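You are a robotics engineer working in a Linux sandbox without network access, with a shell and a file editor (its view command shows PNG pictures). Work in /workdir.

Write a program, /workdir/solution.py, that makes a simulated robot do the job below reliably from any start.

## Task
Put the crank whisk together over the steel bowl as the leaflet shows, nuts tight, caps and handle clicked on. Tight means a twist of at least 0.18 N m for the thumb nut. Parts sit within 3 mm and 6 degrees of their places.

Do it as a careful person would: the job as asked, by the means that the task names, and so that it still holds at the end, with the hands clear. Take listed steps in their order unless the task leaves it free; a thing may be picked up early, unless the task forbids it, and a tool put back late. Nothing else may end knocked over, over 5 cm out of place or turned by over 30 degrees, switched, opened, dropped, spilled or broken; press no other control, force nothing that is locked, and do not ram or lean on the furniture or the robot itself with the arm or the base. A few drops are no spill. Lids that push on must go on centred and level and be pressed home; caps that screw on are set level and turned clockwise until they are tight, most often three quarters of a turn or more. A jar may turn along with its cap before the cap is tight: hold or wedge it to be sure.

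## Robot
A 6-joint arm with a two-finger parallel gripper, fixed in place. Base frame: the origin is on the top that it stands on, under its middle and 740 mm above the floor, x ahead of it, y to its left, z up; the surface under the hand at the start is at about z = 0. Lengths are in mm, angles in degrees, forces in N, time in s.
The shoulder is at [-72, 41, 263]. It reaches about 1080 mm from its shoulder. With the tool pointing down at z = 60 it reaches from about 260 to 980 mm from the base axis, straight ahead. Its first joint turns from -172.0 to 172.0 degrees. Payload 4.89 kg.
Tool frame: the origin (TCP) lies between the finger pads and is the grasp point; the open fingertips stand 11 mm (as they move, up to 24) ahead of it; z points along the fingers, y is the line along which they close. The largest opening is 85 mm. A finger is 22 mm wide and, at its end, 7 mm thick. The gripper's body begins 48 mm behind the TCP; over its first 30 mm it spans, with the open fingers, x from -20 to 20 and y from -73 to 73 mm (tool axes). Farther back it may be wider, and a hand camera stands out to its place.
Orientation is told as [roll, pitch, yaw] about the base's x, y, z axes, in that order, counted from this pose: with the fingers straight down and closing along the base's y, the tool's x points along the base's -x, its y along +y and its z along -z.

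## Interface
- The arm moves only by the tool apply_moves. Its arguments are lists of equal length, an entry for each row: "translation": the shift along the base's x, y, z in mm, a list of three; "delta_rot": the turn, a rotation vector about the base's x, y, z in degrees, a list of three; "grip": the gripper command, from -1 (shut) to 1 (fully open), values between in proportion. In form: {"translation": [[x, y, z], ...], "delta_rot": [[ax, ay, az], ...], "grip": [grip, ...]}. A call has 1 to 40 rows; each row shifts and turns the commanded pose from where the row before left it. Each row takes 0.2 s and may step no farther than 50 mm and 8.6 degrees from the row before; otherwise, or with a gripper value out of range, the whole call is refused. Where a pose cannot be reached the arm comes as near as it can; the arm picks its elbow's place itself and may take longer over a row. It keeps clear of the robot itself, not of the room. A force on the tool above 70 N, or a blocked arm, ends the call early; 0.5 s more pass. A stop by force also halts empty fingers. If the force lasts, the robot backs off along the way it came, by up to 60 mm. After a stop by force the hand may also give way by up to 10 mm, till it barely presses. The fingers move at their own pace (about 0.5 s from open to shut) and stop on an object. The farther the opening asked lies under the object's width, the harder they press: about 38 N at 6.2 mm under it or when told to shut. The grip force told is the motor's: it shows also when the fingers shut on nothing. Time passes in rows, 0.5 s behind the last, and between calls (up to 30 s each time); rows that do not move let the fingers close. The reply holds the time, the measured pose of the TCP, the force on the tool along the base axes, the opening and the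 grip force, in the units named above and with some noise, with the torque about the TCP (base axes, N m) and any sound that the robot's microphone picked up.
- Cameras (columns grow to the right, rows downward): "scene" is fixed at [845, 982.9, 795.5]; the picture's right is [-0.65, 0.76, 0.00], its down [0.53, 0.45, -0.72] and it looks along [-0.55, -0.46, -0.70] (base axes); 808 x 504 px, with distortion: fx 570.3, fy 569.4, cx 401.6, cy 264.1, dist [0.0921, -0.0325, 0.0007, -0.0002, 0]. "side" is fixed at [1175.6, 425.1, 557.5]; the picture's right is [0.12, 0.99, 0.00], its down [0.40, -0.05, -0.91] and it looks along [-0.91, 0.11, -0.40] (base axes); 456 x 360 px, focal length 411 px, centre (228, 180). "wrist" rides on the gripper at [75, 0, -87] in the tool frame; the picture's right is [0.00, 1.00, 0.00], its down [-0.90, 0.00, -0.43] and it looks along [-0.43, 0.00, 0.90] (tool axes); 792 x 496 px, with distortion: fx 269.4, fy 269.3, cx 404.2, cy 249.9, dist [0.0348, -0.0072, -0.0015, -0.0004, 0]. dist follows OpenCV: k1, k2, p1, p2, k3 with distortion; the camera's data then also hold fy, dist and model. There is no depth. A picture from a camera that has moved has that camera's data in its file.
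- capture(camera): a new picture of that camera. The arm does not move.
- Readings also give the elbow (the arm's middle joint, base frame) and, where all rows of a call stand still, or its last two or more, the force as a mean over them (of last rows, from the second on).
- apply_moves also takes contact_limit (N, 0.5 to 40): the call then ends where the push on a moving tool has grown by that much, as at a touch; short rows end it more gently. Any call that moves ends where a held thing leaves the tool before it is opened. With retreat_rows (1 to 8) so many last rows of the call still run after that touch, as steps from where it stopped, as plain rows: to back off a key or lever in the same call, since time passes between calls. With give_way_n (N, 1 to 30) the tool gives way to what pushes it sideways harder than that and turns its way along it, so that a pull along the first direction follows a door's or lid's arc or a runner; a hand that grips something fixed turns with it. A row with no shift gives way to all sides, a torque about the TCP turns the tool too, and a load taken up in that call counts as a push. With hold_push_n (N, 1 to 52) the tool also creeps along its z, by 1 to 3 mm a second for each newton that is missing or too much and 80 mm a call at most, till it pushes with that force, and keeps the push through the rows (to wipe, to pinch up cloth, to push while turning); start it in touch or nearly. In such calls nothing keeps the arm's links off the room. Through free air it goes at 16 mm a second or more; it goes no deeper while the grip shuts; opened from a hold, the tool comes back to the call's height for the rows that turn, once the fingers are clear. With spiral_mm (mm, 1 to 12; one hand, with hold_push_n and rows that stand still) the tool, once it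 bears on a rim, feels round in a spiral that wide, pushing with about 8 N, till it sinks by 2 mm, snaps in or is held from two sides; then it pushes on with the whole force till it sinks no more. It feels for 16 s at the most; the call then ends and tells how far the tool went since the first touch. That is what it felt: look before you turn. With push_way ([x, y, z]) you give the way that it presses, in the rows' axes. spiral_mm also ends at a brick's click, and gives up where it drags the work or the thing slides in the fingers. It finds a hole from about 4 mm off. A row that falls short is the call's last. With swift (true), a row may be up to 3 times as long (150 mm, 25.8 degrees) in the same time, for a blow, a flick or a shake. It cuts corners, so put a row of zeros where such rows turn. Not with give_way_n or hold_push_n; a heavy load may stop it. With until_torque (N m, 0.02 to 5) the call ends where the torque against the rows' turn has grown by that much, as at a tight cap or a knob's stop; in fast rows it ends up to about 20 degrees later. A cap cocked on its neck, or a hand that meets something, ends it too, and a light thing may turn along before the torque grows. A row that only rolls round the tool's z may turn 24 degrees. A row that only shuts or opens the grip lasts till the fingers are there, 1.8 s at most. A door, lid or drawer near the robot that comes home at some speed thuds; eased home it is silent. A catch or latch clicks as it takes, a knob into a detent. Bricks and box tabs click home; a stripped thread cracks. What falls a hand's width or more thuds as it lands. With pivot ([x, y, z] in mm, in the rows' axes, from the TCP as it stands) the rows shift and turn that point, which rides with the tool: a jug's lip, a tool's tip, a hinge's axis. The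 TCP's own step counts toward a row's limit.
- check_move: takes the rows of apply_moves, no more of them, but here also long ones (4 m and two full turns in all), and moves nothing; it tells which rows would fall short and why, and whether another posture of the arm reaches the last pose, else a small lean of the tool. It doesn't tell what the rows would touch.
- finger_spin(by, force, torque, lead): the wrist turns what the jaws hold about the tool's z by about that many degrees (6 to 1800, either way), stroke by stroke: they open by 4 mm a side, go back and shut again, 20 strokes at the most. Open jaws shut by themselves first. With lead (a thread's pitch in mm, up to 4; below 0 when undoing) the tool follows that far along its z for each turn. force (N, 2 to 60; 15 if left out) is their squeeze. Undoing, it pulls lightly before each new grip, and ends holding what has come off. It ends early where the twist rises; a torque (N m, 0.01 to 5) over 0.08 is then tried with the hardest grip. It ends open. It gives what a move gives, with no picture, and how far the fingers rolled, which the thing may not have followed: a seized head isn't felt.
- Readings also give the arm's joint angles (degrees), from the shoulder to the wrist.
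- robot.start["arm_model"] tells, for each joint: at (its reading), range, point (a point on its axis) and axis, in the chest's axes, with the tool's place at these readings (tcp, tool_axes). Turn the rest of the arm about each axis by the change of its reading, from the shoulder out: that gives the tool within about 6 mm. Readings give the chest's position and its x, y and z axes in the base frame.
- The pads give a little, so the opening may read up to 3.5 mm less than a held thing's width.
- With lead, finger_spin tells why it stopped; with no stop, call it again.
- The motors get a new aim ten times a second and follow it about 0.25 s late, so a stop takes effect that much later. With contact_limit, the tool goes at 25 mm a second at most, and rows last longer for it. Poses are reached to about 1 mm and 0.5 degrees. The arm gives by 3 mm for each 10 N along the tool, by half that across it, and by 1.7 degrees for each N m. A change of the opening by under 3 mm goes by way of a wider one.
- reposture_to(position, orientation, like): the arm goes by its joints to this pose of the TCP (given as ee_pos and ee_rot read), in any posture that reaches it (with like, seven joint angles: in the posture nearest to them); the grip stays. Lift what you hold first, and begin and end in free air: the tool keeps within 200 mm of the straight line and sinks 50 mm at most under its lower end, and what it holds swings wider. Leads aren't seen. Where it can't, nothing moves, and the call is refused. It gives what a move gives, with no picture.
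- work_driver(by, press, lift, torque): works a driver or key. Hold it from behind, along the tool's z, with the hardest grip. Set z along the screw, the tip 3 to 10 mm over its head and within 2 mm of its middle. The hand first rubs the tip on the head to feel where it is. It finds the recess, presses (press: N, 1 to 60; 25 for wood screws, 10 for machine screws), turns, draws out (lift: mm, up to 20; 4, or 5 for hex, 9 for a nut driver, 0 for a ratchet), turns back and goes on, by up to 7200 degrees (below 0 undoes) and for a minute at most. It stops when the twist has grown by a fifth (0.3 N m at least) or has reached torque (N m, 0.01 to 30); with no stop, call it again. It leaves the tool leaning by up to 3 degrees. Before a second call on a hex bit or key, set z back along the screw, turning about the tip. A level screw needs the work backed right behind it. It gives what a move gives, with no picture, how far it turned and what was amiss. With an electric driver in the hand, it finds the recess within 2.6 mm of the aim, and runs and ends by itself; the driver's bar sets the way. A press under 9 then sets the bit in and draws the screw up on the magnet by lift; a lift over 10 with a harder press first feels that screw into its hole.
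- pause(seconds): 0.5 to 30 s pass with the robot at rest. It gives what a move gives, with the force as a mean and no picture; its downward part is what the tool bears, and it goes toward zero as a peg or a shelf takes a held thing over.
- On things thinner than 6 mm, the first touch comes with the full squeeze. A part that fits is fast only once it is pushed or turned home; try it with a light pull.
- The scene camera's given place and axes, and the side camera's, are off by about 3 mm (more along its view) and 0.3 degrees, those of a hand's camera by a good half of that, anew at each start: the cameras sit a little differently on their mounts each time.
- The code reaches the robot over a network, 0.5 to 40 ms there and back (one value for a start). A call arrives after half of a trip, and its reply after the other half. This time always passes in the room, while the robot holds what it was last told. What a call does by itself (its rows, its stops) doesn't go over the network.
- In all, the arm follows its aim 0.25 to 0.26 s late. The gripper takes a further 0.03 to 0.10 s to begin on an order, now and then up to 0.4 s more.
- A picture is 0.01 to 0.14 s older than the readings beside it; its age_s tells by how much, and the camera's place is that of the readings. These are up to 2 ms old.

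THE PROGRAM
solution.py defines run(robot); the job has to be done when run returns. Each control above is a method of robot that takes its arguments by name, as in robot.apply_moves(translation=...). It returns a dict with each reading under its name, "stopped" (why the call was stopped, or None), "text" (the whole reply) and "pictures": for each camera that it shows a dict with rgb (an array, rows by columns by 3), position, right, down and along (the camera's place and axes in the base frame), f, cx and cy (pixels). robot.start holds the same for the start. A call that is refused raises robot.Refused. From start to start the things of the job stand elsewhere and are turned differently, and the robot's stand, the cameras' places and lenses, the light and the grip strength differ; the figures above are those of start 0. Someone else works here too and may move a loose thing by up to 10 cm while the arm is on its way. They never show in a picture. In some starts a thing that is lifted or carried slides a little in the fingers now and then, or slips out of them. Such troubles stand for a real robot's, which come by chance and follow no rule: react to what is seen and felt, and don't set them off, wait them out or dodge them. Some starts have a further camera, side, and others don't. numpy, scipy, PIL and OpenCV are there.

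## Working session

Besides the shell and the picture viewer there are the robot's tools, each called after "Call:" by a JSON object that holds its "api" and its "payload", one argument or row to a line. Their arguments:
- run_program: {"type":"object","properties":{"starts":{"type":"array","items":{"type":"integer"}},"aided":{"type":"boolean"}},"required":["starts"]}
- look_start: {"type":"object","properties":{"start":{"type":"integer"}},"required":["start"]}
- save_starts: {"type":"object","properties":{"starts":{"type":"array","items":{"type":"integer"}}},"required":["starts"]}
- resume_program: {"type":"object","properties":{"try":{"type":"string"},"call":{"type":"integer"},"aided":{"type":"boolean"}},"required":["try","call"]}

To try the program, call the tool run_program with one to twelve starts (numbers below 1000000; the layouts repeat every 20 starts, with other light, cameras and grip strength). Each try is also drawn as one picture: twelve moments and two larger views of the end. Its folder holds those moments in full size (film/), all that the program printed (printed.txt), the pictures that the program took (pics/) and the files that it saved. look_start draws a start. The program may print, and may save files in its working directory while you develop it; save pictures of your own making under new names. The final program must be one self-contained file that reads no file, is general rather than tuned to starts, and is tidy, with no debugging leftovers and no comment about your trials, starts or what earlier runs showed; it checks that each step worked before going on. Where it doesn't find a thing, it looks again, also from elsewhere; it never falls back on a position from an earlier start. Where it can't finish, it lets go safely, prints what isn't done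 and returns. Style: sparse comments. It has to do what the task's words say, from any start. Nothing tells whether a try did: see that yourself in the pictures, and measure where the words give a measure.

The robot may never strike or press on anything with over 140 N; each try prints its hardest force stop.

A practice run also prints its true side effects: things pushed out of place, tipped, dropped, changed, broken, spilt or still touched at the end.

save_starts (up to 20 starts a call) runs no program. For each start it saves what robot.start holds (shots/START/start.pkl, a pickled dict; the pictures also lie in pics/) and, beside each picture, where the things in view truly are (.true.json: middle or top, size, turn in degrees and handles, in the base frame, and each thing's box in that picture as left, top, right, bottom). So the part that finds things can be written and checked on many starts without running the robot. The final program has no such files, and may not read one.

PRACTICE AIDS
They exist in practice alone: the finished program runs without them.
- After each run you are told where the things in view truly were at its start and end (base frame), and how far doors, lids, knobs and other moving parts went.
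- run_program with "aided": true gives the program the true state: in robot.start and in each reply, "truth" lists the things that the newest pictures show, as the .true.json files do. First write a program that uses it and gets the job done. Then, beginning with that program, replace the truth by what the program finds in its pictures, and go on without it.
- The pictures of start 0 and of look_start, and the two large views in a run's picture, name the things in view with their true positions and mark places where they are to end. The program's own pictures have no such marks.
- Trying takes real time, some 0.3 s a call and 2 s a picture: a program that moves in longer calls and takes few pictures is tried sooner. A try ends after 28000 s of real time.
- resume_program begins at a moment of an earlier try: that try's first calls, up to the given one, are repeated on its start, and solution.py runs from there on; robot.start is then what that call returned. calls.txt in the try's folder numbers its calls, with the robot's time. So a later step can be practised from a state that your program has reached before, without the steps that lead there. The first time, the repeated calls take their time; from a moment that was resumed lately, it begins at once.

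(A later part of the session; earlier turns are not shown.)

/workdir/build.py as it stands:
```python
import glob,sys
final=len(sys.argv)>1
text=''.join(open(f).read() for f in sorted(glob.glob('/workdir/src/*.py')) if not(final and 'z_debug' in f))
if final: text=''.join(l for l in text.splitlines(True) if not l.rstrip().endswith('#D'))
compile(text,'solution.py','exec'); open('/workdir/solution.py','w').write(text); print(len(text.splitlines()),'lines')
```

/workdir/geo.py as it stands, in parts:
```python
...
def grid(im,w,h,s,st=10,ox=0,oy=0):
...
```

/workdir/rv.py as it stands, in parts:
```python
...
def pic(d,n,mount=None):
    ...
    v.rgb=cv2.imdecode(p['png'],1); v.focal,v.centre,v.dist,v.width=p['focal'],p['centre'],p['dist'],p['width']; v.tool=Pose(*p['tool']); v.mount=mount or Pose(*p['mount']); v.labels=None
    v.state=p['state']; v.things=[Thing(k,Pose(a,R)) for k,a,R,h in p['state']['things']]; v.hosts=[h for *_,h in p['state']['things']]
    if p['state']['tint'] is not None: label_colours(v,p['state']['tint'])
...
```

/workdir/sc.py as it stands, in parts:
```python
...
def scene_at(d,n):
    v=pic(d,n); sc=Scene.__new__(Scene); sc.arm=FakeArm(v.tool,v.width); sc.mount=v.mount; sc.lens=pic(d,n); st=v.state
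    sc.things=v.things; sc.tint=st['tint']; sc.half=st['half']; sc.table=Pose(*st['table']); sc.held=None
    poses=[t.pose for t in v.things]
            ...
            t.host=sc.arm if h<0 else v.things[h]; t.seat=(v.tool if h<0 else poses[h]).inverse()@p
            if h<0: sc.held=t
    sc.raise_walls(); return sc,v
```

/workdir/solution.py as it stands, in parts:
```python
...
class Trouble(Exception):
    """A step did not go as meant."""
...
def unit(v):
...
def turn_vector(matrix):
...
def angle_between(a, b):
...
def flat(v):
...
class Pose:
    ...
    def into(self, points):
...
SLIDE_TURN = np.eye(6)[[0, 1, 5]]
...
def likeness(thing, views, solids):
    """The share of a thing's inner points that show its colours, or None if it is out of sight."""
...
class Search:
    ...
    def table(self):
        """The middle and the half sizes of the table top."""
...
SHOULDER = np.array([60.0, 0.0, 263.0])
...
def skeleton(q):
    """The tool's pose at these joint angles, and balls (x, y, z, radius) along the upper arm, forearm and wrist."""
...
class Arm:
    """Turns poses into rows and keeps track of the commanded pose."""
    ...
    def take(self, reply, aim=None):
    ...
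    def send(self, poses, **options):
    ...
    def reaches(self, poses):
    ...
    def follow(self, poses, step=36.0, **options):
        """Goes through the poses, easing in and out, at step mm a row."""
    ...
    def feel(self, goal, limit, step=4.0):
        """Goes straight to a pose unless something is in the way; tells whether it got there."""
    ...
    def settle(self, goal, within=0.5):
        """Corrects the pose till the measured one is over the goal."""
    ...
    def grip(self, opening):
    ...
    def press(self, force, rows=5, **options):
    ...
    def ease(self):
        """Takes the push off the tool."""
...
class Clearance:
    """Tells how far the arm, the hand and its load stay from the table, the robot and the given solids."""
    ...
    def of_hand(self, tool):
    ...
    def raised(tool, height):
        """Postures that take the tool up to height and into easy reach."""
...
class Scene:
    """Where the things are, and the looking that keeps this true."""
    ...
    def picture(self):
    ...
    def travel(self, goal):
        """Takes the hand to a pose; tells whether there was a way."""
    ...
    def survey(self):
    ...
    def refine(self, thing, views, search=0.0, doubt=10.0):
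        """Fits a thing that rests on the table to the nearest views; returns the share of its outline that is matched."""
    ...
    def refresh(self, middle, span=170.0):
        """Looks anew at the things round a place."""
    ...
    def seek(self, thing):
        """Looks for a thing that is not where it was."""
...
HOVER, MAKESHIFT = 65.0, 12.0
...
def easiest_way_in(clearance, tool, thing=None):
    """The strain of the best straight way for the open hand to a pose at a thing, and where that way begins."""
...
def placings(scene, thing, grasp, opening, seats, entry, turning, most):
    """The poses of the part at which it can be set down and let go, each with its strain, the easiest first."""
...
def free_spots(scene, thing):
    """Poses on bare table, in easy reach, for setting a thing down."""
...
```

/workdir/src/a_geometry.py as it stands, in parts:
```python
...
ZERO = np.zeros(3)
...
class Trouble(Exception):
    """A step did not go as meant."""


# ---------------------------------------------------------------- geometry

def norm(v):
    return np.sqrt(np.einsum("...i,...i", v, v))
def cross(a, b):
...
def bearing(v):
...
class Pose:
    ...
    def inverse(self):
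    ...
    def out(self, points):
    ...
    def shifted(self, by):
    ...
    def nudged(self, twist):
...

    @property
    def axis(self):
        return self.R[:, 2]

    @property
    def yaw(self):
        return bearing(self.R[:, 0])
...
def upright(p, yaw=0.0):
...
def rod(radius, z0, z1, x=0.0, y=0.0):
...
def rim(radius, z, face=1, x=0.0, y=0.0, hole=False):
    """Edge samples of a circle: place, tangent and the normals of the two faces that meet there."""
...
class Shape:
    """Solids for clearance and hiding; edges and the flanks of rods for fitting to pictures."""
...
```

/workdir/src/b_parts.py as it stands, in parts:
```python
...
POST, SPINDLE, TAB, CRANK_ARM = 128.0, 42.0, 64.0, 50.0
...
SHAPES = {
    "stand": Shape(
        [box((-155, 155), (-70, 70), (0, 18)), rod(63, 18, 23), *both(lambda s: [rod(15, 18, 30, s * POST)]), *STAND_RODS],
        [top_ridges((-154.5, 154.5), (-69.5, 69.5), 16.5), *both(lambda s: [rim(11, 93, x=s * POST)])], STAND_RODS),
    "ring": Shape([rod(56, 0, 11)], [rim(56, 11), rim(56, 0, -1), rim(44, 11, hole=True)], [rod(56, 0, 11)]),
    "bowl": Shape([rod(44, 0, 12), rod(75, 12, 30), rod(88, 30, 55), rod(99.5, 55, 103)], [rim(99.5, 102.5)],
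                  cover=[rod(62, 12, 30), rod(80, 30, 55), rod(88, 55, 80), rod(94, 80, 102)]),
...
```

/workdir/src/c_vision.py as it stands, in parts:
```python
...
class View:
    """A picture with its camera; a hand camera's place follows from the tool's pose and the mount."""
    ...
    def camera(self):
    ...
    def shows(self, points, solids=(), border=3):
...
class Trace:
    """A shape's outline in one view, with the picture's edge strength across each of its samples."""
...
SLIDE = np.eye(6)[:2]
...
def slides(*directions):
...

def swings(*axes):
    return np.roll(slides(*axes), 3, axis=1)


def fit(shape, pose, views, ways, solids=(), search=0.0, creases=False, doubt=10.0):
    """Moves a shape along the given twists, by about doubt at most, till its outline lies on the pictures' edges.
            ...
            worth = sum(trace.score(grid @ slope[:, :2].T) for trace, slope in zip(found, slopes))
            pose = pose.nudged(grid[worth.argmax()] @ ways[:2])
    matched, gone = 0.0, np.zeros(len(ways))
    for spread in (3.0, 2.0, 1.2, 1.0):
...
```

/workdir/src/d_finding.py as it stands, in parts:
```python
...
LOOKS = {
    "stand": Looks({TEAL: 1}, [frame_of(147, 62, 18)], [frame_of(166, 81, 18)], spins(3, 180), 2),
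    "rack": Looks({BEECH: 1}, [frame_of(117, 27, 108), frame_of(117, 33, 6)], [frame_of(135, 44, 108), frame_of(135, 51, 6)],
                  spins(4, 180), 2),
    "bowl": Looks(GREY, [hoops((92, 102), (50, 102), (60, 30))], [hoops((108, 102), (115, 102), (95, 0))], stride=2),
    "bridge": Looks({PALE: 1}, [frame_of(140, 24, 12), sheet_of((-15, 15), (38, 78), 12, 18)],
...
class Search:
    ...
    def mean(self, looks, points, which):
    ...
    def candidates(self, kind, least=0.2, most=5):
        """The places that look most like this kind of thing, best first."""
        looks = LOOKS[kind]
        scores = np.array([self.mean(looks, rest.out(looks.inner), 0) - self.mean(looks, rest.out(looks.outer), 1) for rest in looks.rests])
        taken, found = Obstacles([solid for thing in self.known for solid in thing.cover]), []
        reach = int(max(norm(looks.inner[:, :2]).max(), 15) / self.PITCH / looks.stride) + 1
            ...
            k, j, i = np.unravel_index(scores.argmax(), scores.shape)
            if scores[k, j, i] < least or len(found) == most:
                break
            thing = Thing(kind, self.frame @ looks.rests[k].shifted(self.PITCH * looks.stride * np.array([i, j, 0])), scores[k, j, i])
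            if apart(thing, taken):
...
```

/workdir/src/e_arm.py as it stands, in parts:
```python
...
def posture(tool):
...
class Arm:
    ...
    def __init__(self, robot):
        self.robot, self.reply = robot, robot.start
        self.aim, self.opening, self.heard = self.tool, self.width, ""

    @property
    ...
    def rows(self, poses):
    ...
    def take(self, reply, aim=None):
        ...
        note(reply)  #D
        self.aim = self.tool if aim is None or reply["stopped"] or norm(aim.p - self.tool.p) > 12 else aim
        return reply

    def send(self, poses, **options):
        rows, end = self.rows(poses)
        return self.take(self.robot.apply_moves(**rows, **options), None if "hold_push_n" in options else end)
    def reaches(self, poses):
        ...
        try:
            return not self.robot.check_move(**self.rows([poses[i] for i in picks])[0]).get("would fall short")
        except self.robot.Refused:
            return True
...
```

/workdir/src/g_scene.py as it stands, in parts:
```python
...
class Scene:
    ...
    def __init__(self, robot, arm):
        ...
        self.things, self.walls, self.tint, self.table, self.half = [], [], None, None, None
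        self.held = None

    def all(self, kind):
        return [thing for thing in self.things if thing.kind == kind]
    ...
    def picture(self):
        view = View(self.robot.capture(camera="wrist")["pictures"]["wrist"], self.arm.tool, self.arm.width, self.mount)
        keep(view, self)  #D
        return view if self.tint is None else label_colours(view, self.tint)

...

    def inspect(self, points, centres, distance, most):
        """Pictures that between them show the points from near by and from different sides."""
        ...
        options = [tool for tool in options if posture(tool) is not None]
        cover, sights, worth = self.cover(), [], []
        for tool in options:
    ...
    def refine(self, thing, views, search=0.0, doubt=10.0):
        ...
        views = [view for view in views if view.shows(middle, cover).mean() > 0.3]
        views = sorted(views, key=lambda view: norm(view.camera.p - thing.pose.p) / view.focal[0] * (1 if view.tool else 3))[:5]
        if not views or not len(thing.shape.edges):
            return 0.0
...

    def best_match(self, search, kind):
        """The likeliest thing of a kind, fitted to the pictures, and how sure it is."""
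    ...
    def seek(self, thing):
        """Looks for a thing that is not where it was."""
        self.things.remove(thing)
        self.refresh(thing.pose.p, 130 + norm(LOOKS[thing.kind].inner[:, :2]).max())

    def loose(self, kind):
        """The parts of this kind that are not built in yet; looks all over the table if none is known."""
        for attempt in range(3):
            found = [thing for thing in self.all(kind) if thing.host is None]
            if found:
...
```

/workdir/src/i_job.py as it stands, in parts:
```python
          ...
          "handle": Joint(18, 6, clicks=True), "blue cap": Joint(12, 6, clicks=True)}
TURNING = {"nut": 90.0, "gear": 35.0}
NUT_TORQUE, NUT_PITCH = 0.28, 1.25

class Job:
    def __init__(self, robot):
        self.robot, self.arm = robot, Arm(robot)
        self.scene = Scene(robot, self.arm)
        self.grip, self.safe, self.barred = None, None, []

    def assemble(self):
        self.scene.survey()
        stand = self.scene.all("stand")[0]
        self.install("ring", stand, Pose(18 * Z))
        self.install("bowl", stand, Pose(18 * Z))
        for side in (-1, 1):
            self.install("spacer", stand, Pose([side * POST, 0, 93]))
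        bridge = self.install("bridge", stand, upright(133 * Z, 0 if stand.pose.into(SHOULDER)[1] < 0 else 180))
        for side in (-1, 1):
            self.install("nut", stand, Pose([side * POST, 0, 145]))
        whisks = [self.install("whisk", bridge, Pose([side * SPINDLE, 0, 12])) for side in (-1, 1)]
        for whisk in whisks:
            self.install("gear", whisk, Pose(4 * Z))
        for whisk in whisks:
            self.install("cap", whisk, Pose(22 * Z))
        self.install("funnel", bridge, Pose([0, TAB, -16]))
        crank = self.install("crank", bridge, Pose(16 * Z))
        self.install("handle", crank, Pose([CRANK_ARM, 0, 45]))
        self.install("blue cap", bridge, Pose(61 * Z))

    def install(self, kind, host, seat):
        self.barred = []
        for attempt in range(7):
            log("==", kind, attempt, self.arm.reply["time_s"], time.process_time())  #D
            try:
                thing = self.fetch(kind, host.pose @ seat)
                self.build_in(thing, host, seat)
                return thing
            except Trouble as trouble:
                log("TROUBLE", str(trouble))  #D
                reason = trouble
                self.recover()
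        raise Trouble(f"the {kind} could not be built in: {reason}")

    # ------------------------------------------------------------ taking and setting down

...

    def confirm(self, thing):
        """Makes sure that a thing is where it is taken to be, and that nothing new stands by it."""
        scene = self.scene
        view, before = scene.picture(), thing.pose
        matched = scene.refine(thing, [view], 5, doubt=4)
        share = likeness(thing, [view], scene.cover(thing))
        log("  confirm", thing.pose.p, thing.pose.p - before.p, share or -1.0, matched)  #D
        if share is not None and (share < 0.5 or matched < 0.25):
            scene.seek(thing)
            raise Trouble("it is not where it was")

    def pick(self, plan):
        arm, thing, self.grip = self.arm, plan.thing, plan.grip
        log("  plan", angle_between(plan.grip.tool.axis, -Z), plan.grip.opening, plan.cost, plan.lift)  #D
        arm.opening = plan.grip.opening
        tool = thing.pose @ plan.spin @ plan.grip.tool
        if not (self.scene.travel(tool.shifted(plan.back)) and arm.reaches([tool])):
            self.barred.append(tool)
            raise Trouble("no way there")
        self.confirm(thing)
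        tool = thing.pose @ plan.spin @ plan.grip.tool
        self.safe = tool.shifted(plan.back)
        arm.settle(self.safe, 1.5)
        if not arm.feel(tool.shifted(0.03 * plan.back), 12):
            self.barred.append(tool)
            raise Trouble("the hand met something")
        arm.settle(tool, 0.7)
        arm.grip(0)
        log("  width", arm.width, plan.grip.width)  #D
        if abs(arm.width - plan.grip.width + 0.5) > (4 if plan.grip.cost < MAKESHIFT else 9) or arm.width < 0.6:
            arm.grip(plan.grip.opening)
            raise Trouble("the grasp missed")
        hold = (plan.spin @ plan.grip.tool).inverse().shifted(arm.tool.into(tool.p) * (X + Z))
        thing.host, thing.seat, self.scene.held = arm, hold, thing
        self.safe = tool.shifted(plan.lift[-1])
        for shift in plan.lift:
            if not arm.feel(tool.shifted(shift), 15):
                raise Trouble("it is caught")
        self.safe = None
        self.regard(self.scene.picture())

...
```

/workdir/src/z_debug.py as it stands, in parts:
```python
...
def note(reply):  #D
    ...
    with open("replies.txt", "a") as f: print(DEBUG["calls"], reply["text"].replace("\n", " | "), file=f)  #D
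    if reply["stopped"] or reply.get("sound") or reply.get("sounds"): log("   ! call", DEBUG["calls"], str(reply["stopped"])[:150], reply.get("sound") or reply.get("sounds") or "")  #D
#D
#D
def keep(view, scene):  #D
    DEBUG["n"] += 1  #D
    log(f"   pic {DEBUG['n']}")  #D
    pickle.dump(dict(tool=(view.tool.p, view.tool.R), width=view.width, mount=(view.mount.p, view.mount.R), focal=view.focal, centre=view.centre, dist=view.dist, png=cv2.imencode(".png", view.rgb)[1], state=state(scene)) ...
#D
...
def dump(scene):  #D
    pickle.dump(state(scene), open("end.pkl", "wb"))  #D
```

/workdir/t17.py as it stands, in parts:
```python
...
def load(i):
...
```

```bash
cd /workdir && sed -n '66,90p' runs/022_start3/calls.txt | cut -c1-150 | tr '\n' ';'; cat >> t20.py <<'EOF'
tool=(P[0][1]@t.seat.inverse()).shifted(40*Z); print(tool.p, P[0][1].p, P[0][1].R)
for T in C.route(v.tool,tool): print(T.p,posture(T))
EOF
python3 t20.py | tail -30
```

```text
66 115.1 s capture;67 116.1 s check_move;68 124.6 s apply_moves;69 126.2 s apply_moves;70 126.2 s capture;71 128.2 s apply_moves;72 130.3 s apply_moves;73 131.1 s apply_moves;74 132.0 s apply_moves;75 134.2 s apply_moves;76 134.2 s capture;77 140.5 s check_move;78 142.1 s apply_moves;79 142.1 s check_move;80 142.1 s capture;81 143.3 s apply_moves;82 147.0 s apply_moves;83 147.7 s apply_moves;84 148.5 s apply_moves;85 149.6 s apply_moves;86 150.5 s apply_moves;87 153.1 s apply_moves;88 160.2 s check_move;89 161.3 s apply_moves;90 161.4 s check_move; [ 0.82  0.57  0.  ]
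 [ 0.    0.    1.  ]]
[328.74 140.14 113.93] [  1.21  -5.3  152.61 147.11  89.89  55.71]
[329.87 140.17 127.53] [  1.21  -8.33 151.47 142.95  89.89  55.71]
[329.92 140.17 141.62] [  1.21 -11.36 150.33 138.78  89.89  55.71]
[328.85 140.15 156.1 ] [  1.21 -14.38 149.19 134.61  89.89  55.71]
[326.6 140.1 170.9] [  1.21 -17.41 148.05 130.44  89.89  55.71]
[345.93 147.14 187.32] [  2.51 -15.71 143.92 128.02  89.89  57.01]
[364.62 155.11 203.81] [  3.82 -14.02 139.8  125.59  89.88  58.32]
[382.61 163.96 220.35] [  5.12 -12.32 135.68 123.17  89.88  59.62]
[399.83 173.65 236.91] [  6.43 -10.62 131.55 120.75  89.87  60.92]
[416.24 184.14 253.47] [  7.73  -8.93 127.43 118.32  89.87  62.23]
[431.79 195.38 270.  ] [  9.04  -7.23 123.31 115.9   89.87  63.53]
[445.1  174.36 270.09] [  5.81  -6.83 122.95 115.97  89.88  59.35]
[457.22 152.46 270.17] [  2.58  -6.42 122.6  116.03  89.89  55.17]
[468.08 129.74 270.22] [ -0.65  -6.02 122.24 116.1   89.91  50.99]
[477.64 106.29 270.25] [ -3.88  -5.61 121.89 116.17  89.92  46.81]
[485.85  82.17 270.26] [ -7.11  -5.21 121.53 116.23  89.93  42.62]
[492.66  57.47 270.25] [-10.34  -4.8  121.18 116.3   89.95  38.44]
[498.03  32.26 270.22] [-13.57  -4.4  120.82 116.37  89.96  34.26]
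[501.92   6.64 270.17] [-16.8   -4.   120.47 116.44  89.97  30.08]
[504.32 -19.33 270.09] [-20.03  -3.59 120.11 116.5   89.99  25.9 ]
[505.18 -45.53 270.  ] [-23.26  -3.19 119.76 116.57  90.    21.71]
[508.53 -46.97 240.97] [-23.26  -0.47 122.01 121.53  90.    21.71]
[509.58 -47.43 212.52] [-23.26   2.24 124.25 126.5   90.    21.71]
[508.43 -46.93 184.86] [-23.26   4.96 126.5  131.46  90.    21.71]
[505.18 -45.53 158.2 ] [-23.26   7.68 128.75 136.42  90.    21.71]
[506.74 -46.2  134.44] [-23.26  10.98 129.83 140.8   90.    21.71]
[506.72 -46.2  111.06] [-23.26  14.28 130.9  145.18  90.    21.71]
[505.18 -45.53  88.2 ] [-23.26  17.58 131.98 149.56  90.    21.71]
```

```bash
cd /workdir && cat > t21.py <<'EOF'
from rv import *
d='runs/022_start3'
P=upright([344,379,0]); 
for n in range(1,28):
    v=pic(d,n,Pose(*pickle.load(open(d+'/p027.pkl','rb'))['mount']))
    dist=norm(v.camera.p-P.p-103*Z)
    row=[]
    for r,z in ((99.5,102.5),(100.5,102.5),(101,102),(101.5,102)):
        sh=Shape(SHAPES['bowl'].solids,[rim(r,z)],cover=SHAPES['bowl'].cover)
        if v.shows(P.out(LOOKS['bowl'].inner)).mean()<.3: continue
        p,m=fit(sh,P,[v],SLIDE,[],4); row+=[(p.p-P.p)[:2].round(1),round(m,2)]
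    if row: print(n,round(dist),*row)
import resource
v=pic(d,27,None)
t=Trace(v,Shape(SHAPES['bowl'].solids,[rim(99.5,102.5)],cover=SHAPES['bowl'].cover),P,[],8)
print(t.offsets); 
for k in range(0,len(t.place),6): print(round(bearing(t.place[k])), round(norm(P.out(t.place[k])-v.camera.p)), ' '.join(f'{x:2.0f}' for x in t.strength[k]))
EOF
python3 t21.py; /usr/bin/time -v python3 t14.py 3 2>&1 | grep -i "maximum res\|elapsed"
```

```text
1 643 [0. 2.] 0.0 [2. 0.] 0.0 [2. 2.] 0.0 [4. 0.] 0.0
3 671 [1.7 0.5] 0.87 [1.7 1. ] 0.87 [1.6 1.8] 0.87 [0.7 0.3] 0.84
4 717 [-1.2  0.3] 0.74 [-0.4 -0.1] 0.74 [-0.4  0.4] 0.74 [-0.   0.2] 0.74
5 1084 [-7.2  8.1] 0.5 [-7.7  7.5] 0.5 [ 6.1 -4.9] 0.32 [-6.7  8. ] 0.48
27 206 [2.1 0.1] 0.66 [1.5 1.3] 0.72 [ 1.2 -0.1] 0.85 [1.5 0.1] 0.83
[-9.  -8.5 -8.  -7.5 -7.  -6.5 -6.  -5.5 -5.  -4.5 -4.  -3.5 -3.  -2.5 -2.  -1.5 -1.  -0.5  0.   0.5  1.   1.5  2.   2.5  3.   3.5  4.   4.5  5.   5.5  6.   6.5  7.
  7.5  8.   8.5  9. ]
2 284  1  1  0  1  1  1  0  1  3  5  6  5  3  1  1  1  5  6  2  6 14 21 22 14  2  8 11  9  5  2  1  1  0  1  1  1  1
104 212  0  1  1  0  1  1  2  3  4  5  5  5  6  7 10 15 18 15  4  9 17 18 15 10  5  2  1  1  0  0  0  1  1  1  0  0  0
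122 192  0  0  0  1  1  1  1  0  1  2  4  5  7 11 16 17 13  3  6  9 10 11 12 10  6  3  1  1  0  0  0  0  0  1  1  1  1
-128 190  0  1  1  2  4  5  6  6  5  5  8 14 21 26 22 12  7  9  9  2  9 17 19 18 14  9  5  3  1  1  0  0  0  0  0  0  0
-109 210  1  2  1  1  1  1  3  5  7  8  9 10 13 18 21 19 10  4  6  9  3 12 19 16 10  6  4  2  1  1  0  0  0  0  0  0  0
-92 230  1  1  0  2  3  3  4  5  6  7  8  9  8  9 11 15 17 13  4  2  2  4  6 14 16 12  6  3  2  1  1  1  2  1  1  1  1
-74 248  1  1  2  2  3  4  4  3  2  1  1  3  6  7  7  7  8 10 11  8  3  5  7  7  6  5  3  2  2  1  0  0  0  0  0  0  0
-56 263  1  1  3  3  3  3  3  3  3  3  1  0  1  3  5  5  6  8 10 11 10  5  4 10  8  2  4  6  6  6  7  6  5  4  3  2  1
-38 275  0  0  0  1  1  2  2  2  2  2  2  2  2  2  3  3  3  4  4  4  1  7 12 13  9  5  2  1  0  1  1  0  1  3  4  5  4
-20 282  0  0  0  0  0  0  1  1  2  2  2  1  0  1  1  3  5  5  4  2  1  4  6  5  4  2  1  1  1  0  0  0  0  0  1  0  0
-2 284  1  1  1  0  0  0  0  1  2  3  4  4  3  1  1  1  1  1  2  4  5  5  4  3  2  1  1  0  0  0  0  0  0  0  0  0  0
```

```bash
cd /workdir && python3 - <<'EOF'
import re
def sub(f,a,b,n=1):
    s=open(f).read(); assert s.count(a)>=1,(f,a); open(f,'w').write(s.replace(a,b) if n==0 else s.replace(a,b,n))
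sub('src/b_parts.py','rod(99.5, 55, 103)], [rim(99.5, 102.5)]','rod(100, 55, 103)], [rim(101, 102)]')
sub('src/c_vision.py','''def swings(*axes):
    return np.roll(slides(*axes), 3, axis=1)
''','''def swings(*axes, lever=ZERO):
    """Turns about a pivot from which the shape's origin lies at lever."""
    return np.c_[np.radians(np.cross(axes, lever)), axes]
''')
sub('src/c_vision.py','''            pose = pose.nudged(grid[worth.argmax()] @ ways[:2])
''','''            worth *= 1 - 0.08 * (norm(grid) / search) ** 2
            pose = pose.nudged(grid[worth.argmax()] @ ways[:2])
''')
# arm
sub('src/e_arm.py','''        self.aim, self.opening, self.heard = self.tool, self.width, ""
''','''        self.aim, self.opening, self.heard, self.held = self.tool, self.width, "", None
''')
sub('src/e_arm.py','''else aim
        return reply
''','''else aim
        if self.held is not None and self.width < 0.6:
            raise Lost(f"the {self.held.kind} slipped out of the fingers")
        return reply
''')
sub('src/e_arm.py','''            return not self.robot.check_move(**self.rows([poses[i] for i in picks])[0]).get("would fall short")
''','''            verdict = self.robot.check_move(**self.rows([poses[i] for i in picks])[0])
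            if verdict.get("would fall short"): log("   short:", verdict["text"][:200])  #D
            return not verdict.get("would fall short")
''')
sub('src/a_geometry.py','''    """A step did not go as meant."""
''','''    """A step did not go as meant."""


class Lost(Trouble):
    """The held part has left the fingers."""
''')
sub('src/g_scene.py','''        self.held = None

    def all(self, kind):''','''
    @property
    def held(self):
        return self.arm.held

    def all(self, kind):''')
sub('src/g_scene.py','''        view = View(self.robot.capture(camera="wrist")["pictures"]["wrist"], self.arm.tool, self.arm.width, self.mount)
        keep(view, self)  #D
''','''        reply = self.robot.capture(camera="wrist")
        view = View(reply["pictures"]["wrist"], self.arm.tool, self.arm.width, self.mount)
        keep(view, self, reply)  #D
''')
sub('src/g_scene.py','''        views = sorted(views, key=lambda view: norm(view.camera.p - thing.pose.p) / view.focal[0] * (1 if view.tool else 3))[:5]
''','''        blur = [norm(view.camera.p - thing.pose.p) / view.focal[0] * (1 if view.tool else 3) for view in views]
        views = [views[i] for i in np.argsort(blur)[:5] if blur[i] < min(blur) + 1.2]
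''')
sub('src/g_scene.py','''    def best_match(self, search, kind):''','''    def look_at(self, thing, count=3):
        points = thing.pose.out(thing.shape.edges[::4, 0])
        self.things.remove(thing)
        try:
            cover = self.cover()
        finally:
            self.things.append(thing)
        return self.inspect(points, [points.mean(0)], 200, count, cover)

    def best_match(self, search, kind):''')
sub('src/g_scene.py','''        self.things.remove(thing)
        try:
            cover = self.cover()
        finally:
            self.things.append(thing)
        return self.inspect(points, [points.mean(0)], 200, count, cover)
''','''        return self.inspect(points, [points.mean(0)], 200, count, thing)
''')
sub('src/g_scene.py','def inspect(self, points, centres, distance, most):','def inspect(self, points, centres, distance, most, *own):')
sub('src/g_scene.py','cover, sights, worth = self.cover(), [], []','cover, sights, worth = self.cover(*own), [], []')
sub('src/z_debug.py','def keep(view, scene):','def keep(view, scene, reply):')
sub('src/z_debug.py','state=state(scene)), open','state=state(scene), truth=reply.get("truth"), time=scene.arm.reply["time_s"]), open')
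sub('src/z_debug.py','''    pickle.dump(state(scene), open("end.pkl", "wb"))  #D''','''    import resource  #D
    log("END", scene.arm.reply["time_s"], time.process_time(), resource.getrusage(resource.RUSAGE_SELF).ru_maxrss // 1000, "MB")  #D
    pickle.dump(state(scene), open("end.pkl", "wb"))  #D''')
sub('src/z_debug.py','''    if reply["stopped"] or reply.get("sound") or reply.get("sounds"): log("   ! call", DEBUG["calls"], str(reply["stopped"])[:150], reply.get("sound") or reply.get("sounds") or "")  #D''',
'''    sounds = [line for line in reply["text"].splitlines() if any(w in line for w in ("sound", "heard", "click", "thud", "crack"))]  #D
    if reply["stopped"] or sounds: log("   ! call", DEBUG["calls"], str(reply["stopped"]).split(";")[0][:110], *sounds)  #D''')
sub('sc.py',"sc.table=Pose(*st['table']); sc.held=None","sc.table=Pose(*st['table']); sc.arm.held=None")
sub('sc.py',"if h<0: sc.held=t","if h<0: sc.arm.held=t")
sub('rv.py',"v.state=p['state'];","v.truth=p.get('truth'); v.time=p.get('time'); v.state=p['state'];")
EOF
cat t9.py | head -20; cat t11.py | head -20
```

```text
from dev import *
from truth import truth
import time,types
def fake(d):
    D=loadsv(d); sc=Scene.__new__(Scene); sc.mount=D['mount']; sc.mount.p=np.array([73.98,.55,-87.57]); sc.things=[Thing(k,p) for k,p in D['things']]; sc.walls=[]; sc.held=None
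    sc.table,sc.half=D['table'],D['half']; sc.raise_walls(); return sc,D
if __name__=='__main__':
    sc,D=fake('runs/020_start0'); t0=time.process_time()
    sc.identify(Search(D['V']+D['B']+D['K'],sc.table,sc.half,sc.things)); print(time.process_time()-t0)
    stand=sc.all('stand')[0]
    def step(kind,host,p,entry,yaws=(0,),**k):
        t0=time.process_time(); seats=[host.pose@upright(p,y) for y in yaws]
        loose=[t for t in sc.all(kind) if t.host is None]
        plans=[choose(sc,t,seats,entry,**k) for t in loose]
        for t,pl in zip(loose,plans):
            if pl is None: pl2=choose(sc,t,free_spots(sc,t),0); log(kind,'NO DIRECT; staging',pl2 and (pl2.cost,angle_between(pl2.grip.tool.axis,-Z)))
            else: log(kind,t.pose.p,'lean',angle_between(pl.grip.tool.axis,-Z),pl.grip.opening,pl.cost,pl.back,pl.lift)
        t=loose[0]; t.host=host; t.seat=upright(p); log('  cpu',time.process_time()-t0); return t
    step('ring',stand,[0,0,18],5); step('bowl',stand,[0,0,18],12)
    for s in(-1,1): step('spacer',stand,[s*POST,0,93],65)
from dev import *
from truth import truth
from t5 import err
import dev
def scene(d):
    D=loadsv(d); sc=Scene.__new__(Scene); sc.mount=D['mount']; sc.things=[Thing(k,p) for k,p in D['things']]; sc.walls=[]; sc.held=None
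    sc.table,sc.half=D['table'],D['half']; sc.raise_walls(); return sc,D
if __name__=='__main__':
  for d in sorted(glob.glob('runs/021_*'),key=lambda s:int(s.split('start')[1])):
    i=int(d.split('start')[1]); sc,D=scene(d); T=truth_poses(truth(i))
    print(i,sc.mount.p,' '.join(f'{t.kind[:3]}{err(t,T):.1f}' for t in sc.things if err(t,T)>=0))
    if sc.missing():
        print('   true',[P.p for k,P in T if k=='whisk'])
        for l in D['log']:
            if l[0].endswith('candidate') and l[1]=='whisk': log('  ',l[2]-0,*l[3:5])
```

```bash
cd /workdir && python3 - <<'EOF'
def sub(f,a,b,n=1):
    s=open(f).read(); assert s.count(a)>=1,(f,a); open(f,'w').write(s.replace(a,b) if n==0 else s.replace(a,b,n))
sub('src/b_parts.py','''    @property
    def solids(self):''','''    def hand_over(self, host):
        pose, self.host = self.pose, host
        self.pose = pose

    @property
    def solids(self):''')
sub('t9.py','sc.held=None','sc.arm=types.SimpleNamespace(held=None)')
sub('t11.py','sc.held=None','sc.arm=__import__("types").SimpleNamespace(held=None)')
s=open('src/i_job.py').read()
head=s[:s.index('class Job:')]
mid=s[s.index('    # ------------------------------------------------------------ taking and setting down'):s.index('    def confirm(self, thing):')]
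head=head.replace('''TURNING = {''','''ORDER = ["ring", "bowl", "spacer", "spacer", "bridge", "nut", "nut", "whisk", "whisk", "gear", "gear", "cap", "cap", "funnel", "crank",
         "handle", "blue cap"]
TURNING = {''')
new=head+'''class Job:
    def __init__(self, robot):
        self.robot, self.arm = robot, Arm(robot)
        self.scene = Scene(robot, self.arm)
        self.grip, self.bias, self.safe, self.barred, self.done = None, Pose(), None, [], 0

    def assemble(self):
        self.scene.survey()
        stand = self.scene.all("stand")[0]
        self.install("ring", stand, Pose(18 * Z))
        self.install("bowl", stand, Pose(18 * Z))
        for side in (-1, 1):
            self.install("spacer", stand, Pose([side * POST, 0, 93]))
        bridge = self.install("bridge", stand, upright(133 * Z, 0 if stand.pose.into(SHOULDER)[1] < 0 else 180))
        for side in (-1, 1):
            self.install("nut", stand, Pose([side * POST, 0, 145]))
        self.measure(bridge, SLIDE_TURN)
        whisks = [self.install("whisk", bridge, Pose([side * SPINDLE, 0, 12])) for side in (-1, 1)]
        for whisk in whisks:
            self.install("gear", whisk, Pose(4 * Z))
        for whisk in whisks:
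            self.install("cap", whisk, Pose(22 * Z))
        self.install("funnel", bridge, Pose([0, TAB, -16]))
        crank = self.install("crank", bridge, Pose(16 * Z))
        self.install("handle", crank, Pose([CRANK_ARM, 0, 45]))
        self.install("blue cap", bridge, Pose(61 * Z))
        self.measure(crank, SLIDE_TURN)  #D

    def install(self, kind, host, seat):
        self.barred = []
        for attempt in range(8):
            log("==", kind, attempt, self.arm.reply["time_s"], time.process_time())  #D
            try:
                self.recover()
                thing = self.fetch(kind, host.pose @ seat)
                self.build_in(thing, host, seat)
                self.done += 1
                return thing
            except (Trouble, self.robot.Refused) as trouble:
                log("TROUBLE", str(trouble))  #D
                reason = trouble
        raise Trouble(f"the {kind} could not be built in: {reason}")

    def recover(self):
        """Backs out of whatever went wrong; sets down a held part, or looks for one that fell."""
        arm, thing = self.arm, self.arm.held
        fell = thing is not None and arm.width < 0.6
        if fell:
            thing.hand_over(None)
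            arm.held = None
            self.scene.things.remove(thing)
        if self.safe is not None:
            safe, self.safe = self.safe, None
            arm.follow([safe], 8)
        if fell:
            self.scene.refresh(thing.pose.p)
        elif thing is not None:
            self.set_down()

    def leave(self):
        """Ends with an empty hand, well over the table."""
        for attempt in range(3):
            try:
                self.recover()
                self.arm.opening = 85 if self.arm.opening > 60 else self.arm.opening
                for pose in Clearance.raised(self.arm.aim, 340)[::-1]:
                    if self.scene.travel(skeleton(pose)[0]):
                        return
            except (Trouble, self.robot.Refused):
                continue

'''+mid+'''    def confirm(self, thing):
        """Makes sure that a thing is where it is taken to be."""
        scene = self.scene
        view, before = scene.picture(), thing.pose
        matched = scene.refine(thing, [view], 5, doubt=4)
        share = likeness(thing, [view], scene.cover(thing))
        log("  confirm", thing.pose.p, thing.pose.p - before.p, share or -1.0, matched)  #D
        if share is not None and (share < 0.5 or matched < 0.25):
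            scene.seek(thing)
            raise Trouble("it is not where it was")

    def pick(self, plan):
        arm, thing, self.grip = self.arm, plan.thing, plan.grip
        log("  plan", thing.kind, angle_between(plan.grip.tool.axis, -Z), plan.grip.opening, plan.cost, plan.lift)  #D
        arm.opening = plan.grip.opening
        tool = thing.pose @ plan.spin @ plan.grip.tool
        if not (self.scene.travel(tool.shifted(plan.back)) and arm.reaches([tool])):
            self.barred.append(tool)
            raise Trouble("no way there")
        self.confirm(thing)
        thing.pose = thing.pose @ plan.spin
        tool = thing.pose @ plan.grip.tool
        self.safe = tool.shifted(plan.back)
        arm.settle(self.safe, 1.5)
        if not arm.feel(tool.shifted(0.03 * plan.back), 12):
            self.barred.append(tool)
            raise Trouble("the hand met something")
        arm.settle(tool, 0.7)
        arm.grip(0)
        log("  width", arm.width, plan.grip.width)  #D
        if abs(arm.width - plan.grip.width + 0.5) > (4 if plan.grip.cost < MAKESHIFT else 9) or arm.width < 0.6:
            arm.grip(plan.grip.opening)
            raise Trouble("the grasp missed")
        thing.host, thing.seat, arm.held = arm, plan.grip.tool.inverse().shifted(arm.tool.into(tool.p) * (X + Z)), thing
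        self.note_hold()
        self.safe = tool.shifted(plan.lift[-1])
        for shift in plan.lift:
            if not arm.feel(tool.shifted(shift), 15):
                raise Trouble("it is caught")
        self.safe = None
        self.regard()  #D

    def seen_hold(self, view):
        """How the held part seems to sit in the tool's axes, or None if the picture does not show it."""
        thing, tool = self.arm.held, self.arm.tool
        x, y, z = tool.R.T
        ways = np.r_[slides(x, z, y), swings(x, y, z, lever=thing.pose.p - tool.out(15 * Z))]
        loose = 3 if thing.kind in ("bowl", "bridge", "crank") else 0.3
        pose, matched = fit(thing.shape, thing.pose, [view], ways, self.scene.cover(thing), 6, True, np.array([1, 3, 0.3, loose, 3, loose]))
        log("   seen", (pose.p - thing.pose.p) @ tool.R, turn_vector(pose.R @ thing.pose.R.T) @ tool.R, matched)  #D
        return tool.inverse() @ pose if matched > 0.3 else None

    def note_hold(self):
        """Takes a picture of the part while it still rests, to tell later slides by."""
        thing, view = self.arm.held, self.scene.picture()
        level = unit(cross(Z, self.arm.tool.R[:, 1]))
        pose, matched = fit(thing.shape, thing.pose, [view], slides(level), self.scene.cover(thing), 0, True, 1.0)
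        log("   held", (pose.p - thing.pose.p) @ self.arm.tool.R, matched)  #D
        if matched > 0.4:
            thing.pose = pose
        seen = self.seen_hold(view)
        self.bias = Pose() if seen is None else thing.seat.inverse() @ seen

    def regard(self):
        """Measures whether the held part has slid between the fingers."""
        thing, view = self.arm.held, self.scene.picture()
        seen = self.seen_hold(view)
        if seen is not None:
            seat = seen @ self.bias.inverse()
            log("  in hand", seat.p - thing.seat.p, turn_vector(seat.R @ thing.seat.R.T))  #D
            if thing.kind == "bowl" or norm(seat.p - thing.seat.p) > 1.5 or norm(turn_vector(seat.R @ thing.seat.R.T)) > 2.5:
                thing.seat = seat
        return view

    def carry(self, seats, entry):
        """Takes the held part over the handiest of the seats; returns its pose there."""
        thing = self.arm.held
        for strain, pose in placings(self.scene, thing, self.grip.tool, self.grip.width + 10, seats, entry, TURNING.get(thing.kind, 0), 8):
            if self.scene.travel(pose.shifted((entry + 35) * Z) @ thing.seat.inverse()):
                self.safe = self.arm.aim
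                return pose
        raise Trouble("no way to its place")

    def release(self, host):
        arm, thing = self.arm, self.arm.held
        thing.hand_over(host)
        arm.held = None
        roomy = Clearance(self.scene.solids(thing), self.grip.opening).of_hand(arm.tool) > 1
        arm.grip(self.grip.opening if roomy else self.grip.width + 10)
        self.withdraw(thing)

    def withdraw(self, thing):
        arm = self.arm
        self.safe = arm.aim.shifted(easiest_way_in(Clearance(self.scene.solids(thing), arm.opening), arm.aim, thing)[1])
        arm.follow([self.safe], 12)
        self.safe = None

    def set_down(self):
        arm, thing = self.arm, self.arm.held
        rest = self.carry(free_spots(self.scene, thing), 0)
        self.regard()
        arm.follow([rest.shifted(8 * Z) @ thing.seat.inverse()], 8)
        arm.press(4, 8)
        arm.ease()
        self.release(None)
        thing.pose = rest.shifted(flat(thing.pose.p - rest.p))
        self.confirm(thing)

    # ------------------------------------------------------------ building in

    def measure(self, thing, ways):
        """Fits a thing to close pictures from several sides; tells whether they show it."""
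        views = self.scene.look_at(thing)
        pose, matched = fit(thing.shape, thing.pose, views, ways, self.scene.cover(thing), 4, True) if views else (None, 0)
        log("  measure", thing.kind, views and pose.p - thing.pose.p, views and turn_vector(pose.R @ thing.pose.R.T), matched, len(views))  #D
        if matched > 0.3:
            thing.pose = pose
        return matched > 0.3

    def build_in(self, thing, host, seat):
        arm, joint = self.arm, JOINTS[thing.kind]
        seat = host.pose.inverse() @ self.carry([host.pose @ seat], joint.entry)
        for attempt in range(3):
            view = self.regard()
            pose, matched = fit(host.shape, host.pose, [view], SLIDE, self.scene.cover(host), 4)  #D
            log("  host", pose.p - host.pose.p, matched, likeness(self.scene.all("stand")[0], [view], self.scene.cover(self.scene.all("stand")[0])) or -1.0)  #D
            goal = host.pose @ seat
            tool = goal @ thing.seat.inverse()
            arm.follow([tool.shifted((joint.entry + 8) * Z)], 10)
            arm.settle(tool.shifted((joint.entry + 4) * Z))
            if self.lower(thing, goal, joint, 3 + attempt):
                break
            arm.follow([arm.aim.shifted((self.safe.p[2] - arm.aim.p[2]) * Z), self.safe], 8)
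        else:
            raise Trouble("it does not go in")
        arm.ease()
        if joint.thread:
            self.tighten(thing)
        else:
            self.release(host)
        thing.host, thing.seat = host, seat
        self.check(thing)

    def lower(self, thing, goal, joint, spiral):
        """Lets the held part down to its seat by feel."""
        arm, close = self.arm, 5 if joint.clicks else 1.8

        def left():
            return thing.pose.p[2] - goal.p[2] - joint.thread

        for stage in range(4):
            before = np.inf
            while close < left() < before - 2:
                before = left()
                arm.press(joint.force, int(min(before, 75) / 3) + 5)
                log("   at", thing.pose.p - goal.p, np.array(arm.reply["force"]))  #D
            before = left()
            if before < close:
                break
            if thing.kind == "gear" and 14 < before < 21:
                axis, start = Pose(thing.pose.p), arm.aim
                angles = [*np.arange(2, 33, 2.0), *np.arange(24, -33, -2.0)][:40]
                arm.send([axis @ upright(ZERO, angle) @ axis.inverse() @ start for angle in angles], hold_push_n=joint.force, push_way=[0, 0, -1])
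            else:
                arm.press(joint.force, spiral_mm=spiral)
            log("   felt", thing.pose.p - goal.p, np.array(arm.reply["force"]))  #D
            if left() > before - 1.5:
                return False
        if norm(flat(thing.pose.p - goal.p)) > 5 or left() > close:
            return False
        arm.heard = ""
        for force in (12, 20, 30, 40) if joint.clicks else ():
            arm.press(force, 6)
            log("   push", force, thing.pose.p - goal.p, np.array(arm.reply["force"]))  #D
            if "click" in arm.heard:
                break
        return True

    def tighten(self, thing):
        arm = self.arm
        thing.hand_over(None)
        arm.held = None
        for attempt in range(5):
            arm.heard = ""
            arm.take(self.robot.finger_spin(by=1800, force=15, torque=NUT_TORQUE, lead=NUT_PITCH))
            log("   spun", arm.tool.p[2], arm.width)  #D
            if "rose to the torque" in arm.heard or "nothing" in arm.heard:
                break
        arm.opening = arm.width
        if arm.width < 35:
            arm.grip(42)
        self.withdraw(thing)

    def check(self, thing):
        view = self.scene.picture()
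        cover = self.scene.cover(thing)
        pose, matched = fit(thing.shape, thing.pose, [view], slides(Z, self.arm.tool.R[:, 1]), cover, 4, creases=True)
        share = likeness(thing, [view], cover)
        log("  check", pose.p - thing.pose.p, matched, share or -1.0)  #D
        if thing.kind in ("bowl", "whisk", "crank"):
            self.measure(thing, SLIDE_TURN if thing.kind == "crank" else SLIDE)


def run(robot):
    job = Job(robot)
    try:
        job.assemble()
    except (Trouble, robot.Refused) as trouble:
        print(f"Stopped, as {trouble}. Not built in: {', '.join(ORDER[job.done:])}.")
    finally:  #D
        dump(job.scene)  #D
    job.leave()
'''
open('src/i_job.py','w').write(new)
EOF
python3 build.py && python3 -m pyflakes solution.py 2>&1 | head; cat > t22.py <<'EOF'
import resource,sys,runpy
sys.argv=['t14.py','3']; runpy.run_path('t14.py',run_name='__main__'); print(resource.getrusage(0).ru_maxrss//1000,'MB')
EOF
python3 t22.py | tail -3; free -m
```

```text
1802 lines
python3.13: No module named pyflakes
3 16.0s 15 [] bow2.2 [0, 1]
336 MB
               total        used        free      shared  buff/cache   available
Mem:            3987         305        3591          13         310        3682
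Swap:              0           0           0
```

```bash
cd /workdir && python3 - <<'EOF'
def sub(f,a,b,n=1):
    s=open(f).read(); assert s.count(a)>=1,(f,a); open(f,'w').write(s.replace(a,b) if n==0 else s.replace(a,b,n))
sub('src/d_finding.py','''        looks = LOOKS[kind]
        scores = np.array([self.mean(looks, rest.out(looks.inner), 0) - self.mean(looks, rest.out(looks.outer), 1) for rest in looks.rests])
''','''        looks, self.sums = LOOKS[kind], {}
        scores = np.array([np.float16(self.mean(looks, rest.out(looks.inner), 0) - self.mean(looks, rest.out(looks.outer), 1))
                           for rest in looks.rests])
''')
sub('src/d_finding.py','np.array([i, j, 0])), scores[k, j, i])','np.array([i, j, 0])), float(scores[k, j, i]))')
EOF
python3 t22.py | tail -3; python3 -c "
import numpy,cv2,scipy.ndimage,scipy.spatial.transform,resource; print(resource.getrusage(0).ru_maxrss//1000)"; python3 build.py
```

```text
3 19.1s 15 [] bow2.2 [0, 1]
290 MB
80
1803 lines
```

```bash
cd /workdir && python3 - <<'EOF'
def sub(f,a,b,n=1):
    s=open(f).read(); assert s.count(a)>=1,(f,a); open(f,'w').write(s.replace(a,b) if n==0 else s.replace(a,b,n))
sub('src/d_finding.py','''        scores = np.array([np.float16(self.mean(looks, rest.out(looks.inner), 0) - self.mean(looks, rest.out(looks.outer), 1))
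''','''        scores = np.array([np.int16(1000 * (self.mean(looks, rest.out(looks.inner), 0) - self.mean(looks, rest.out(looks.outer), 1)))
''')
sub('src/d_finding.py','float(scores[k, j, i]))','scores[k, j, i] / 1000)')
sub('src/d_finding.py','if scores[k, j, i] < least or','if scores[k, j, i] < 1000 * least or')
EOF
python3 t22.py | tail -3; python3 build.py
```

```text
3 16.5s 15 [] bow2.2 [0, 1]
289 MB
1803 lines
```

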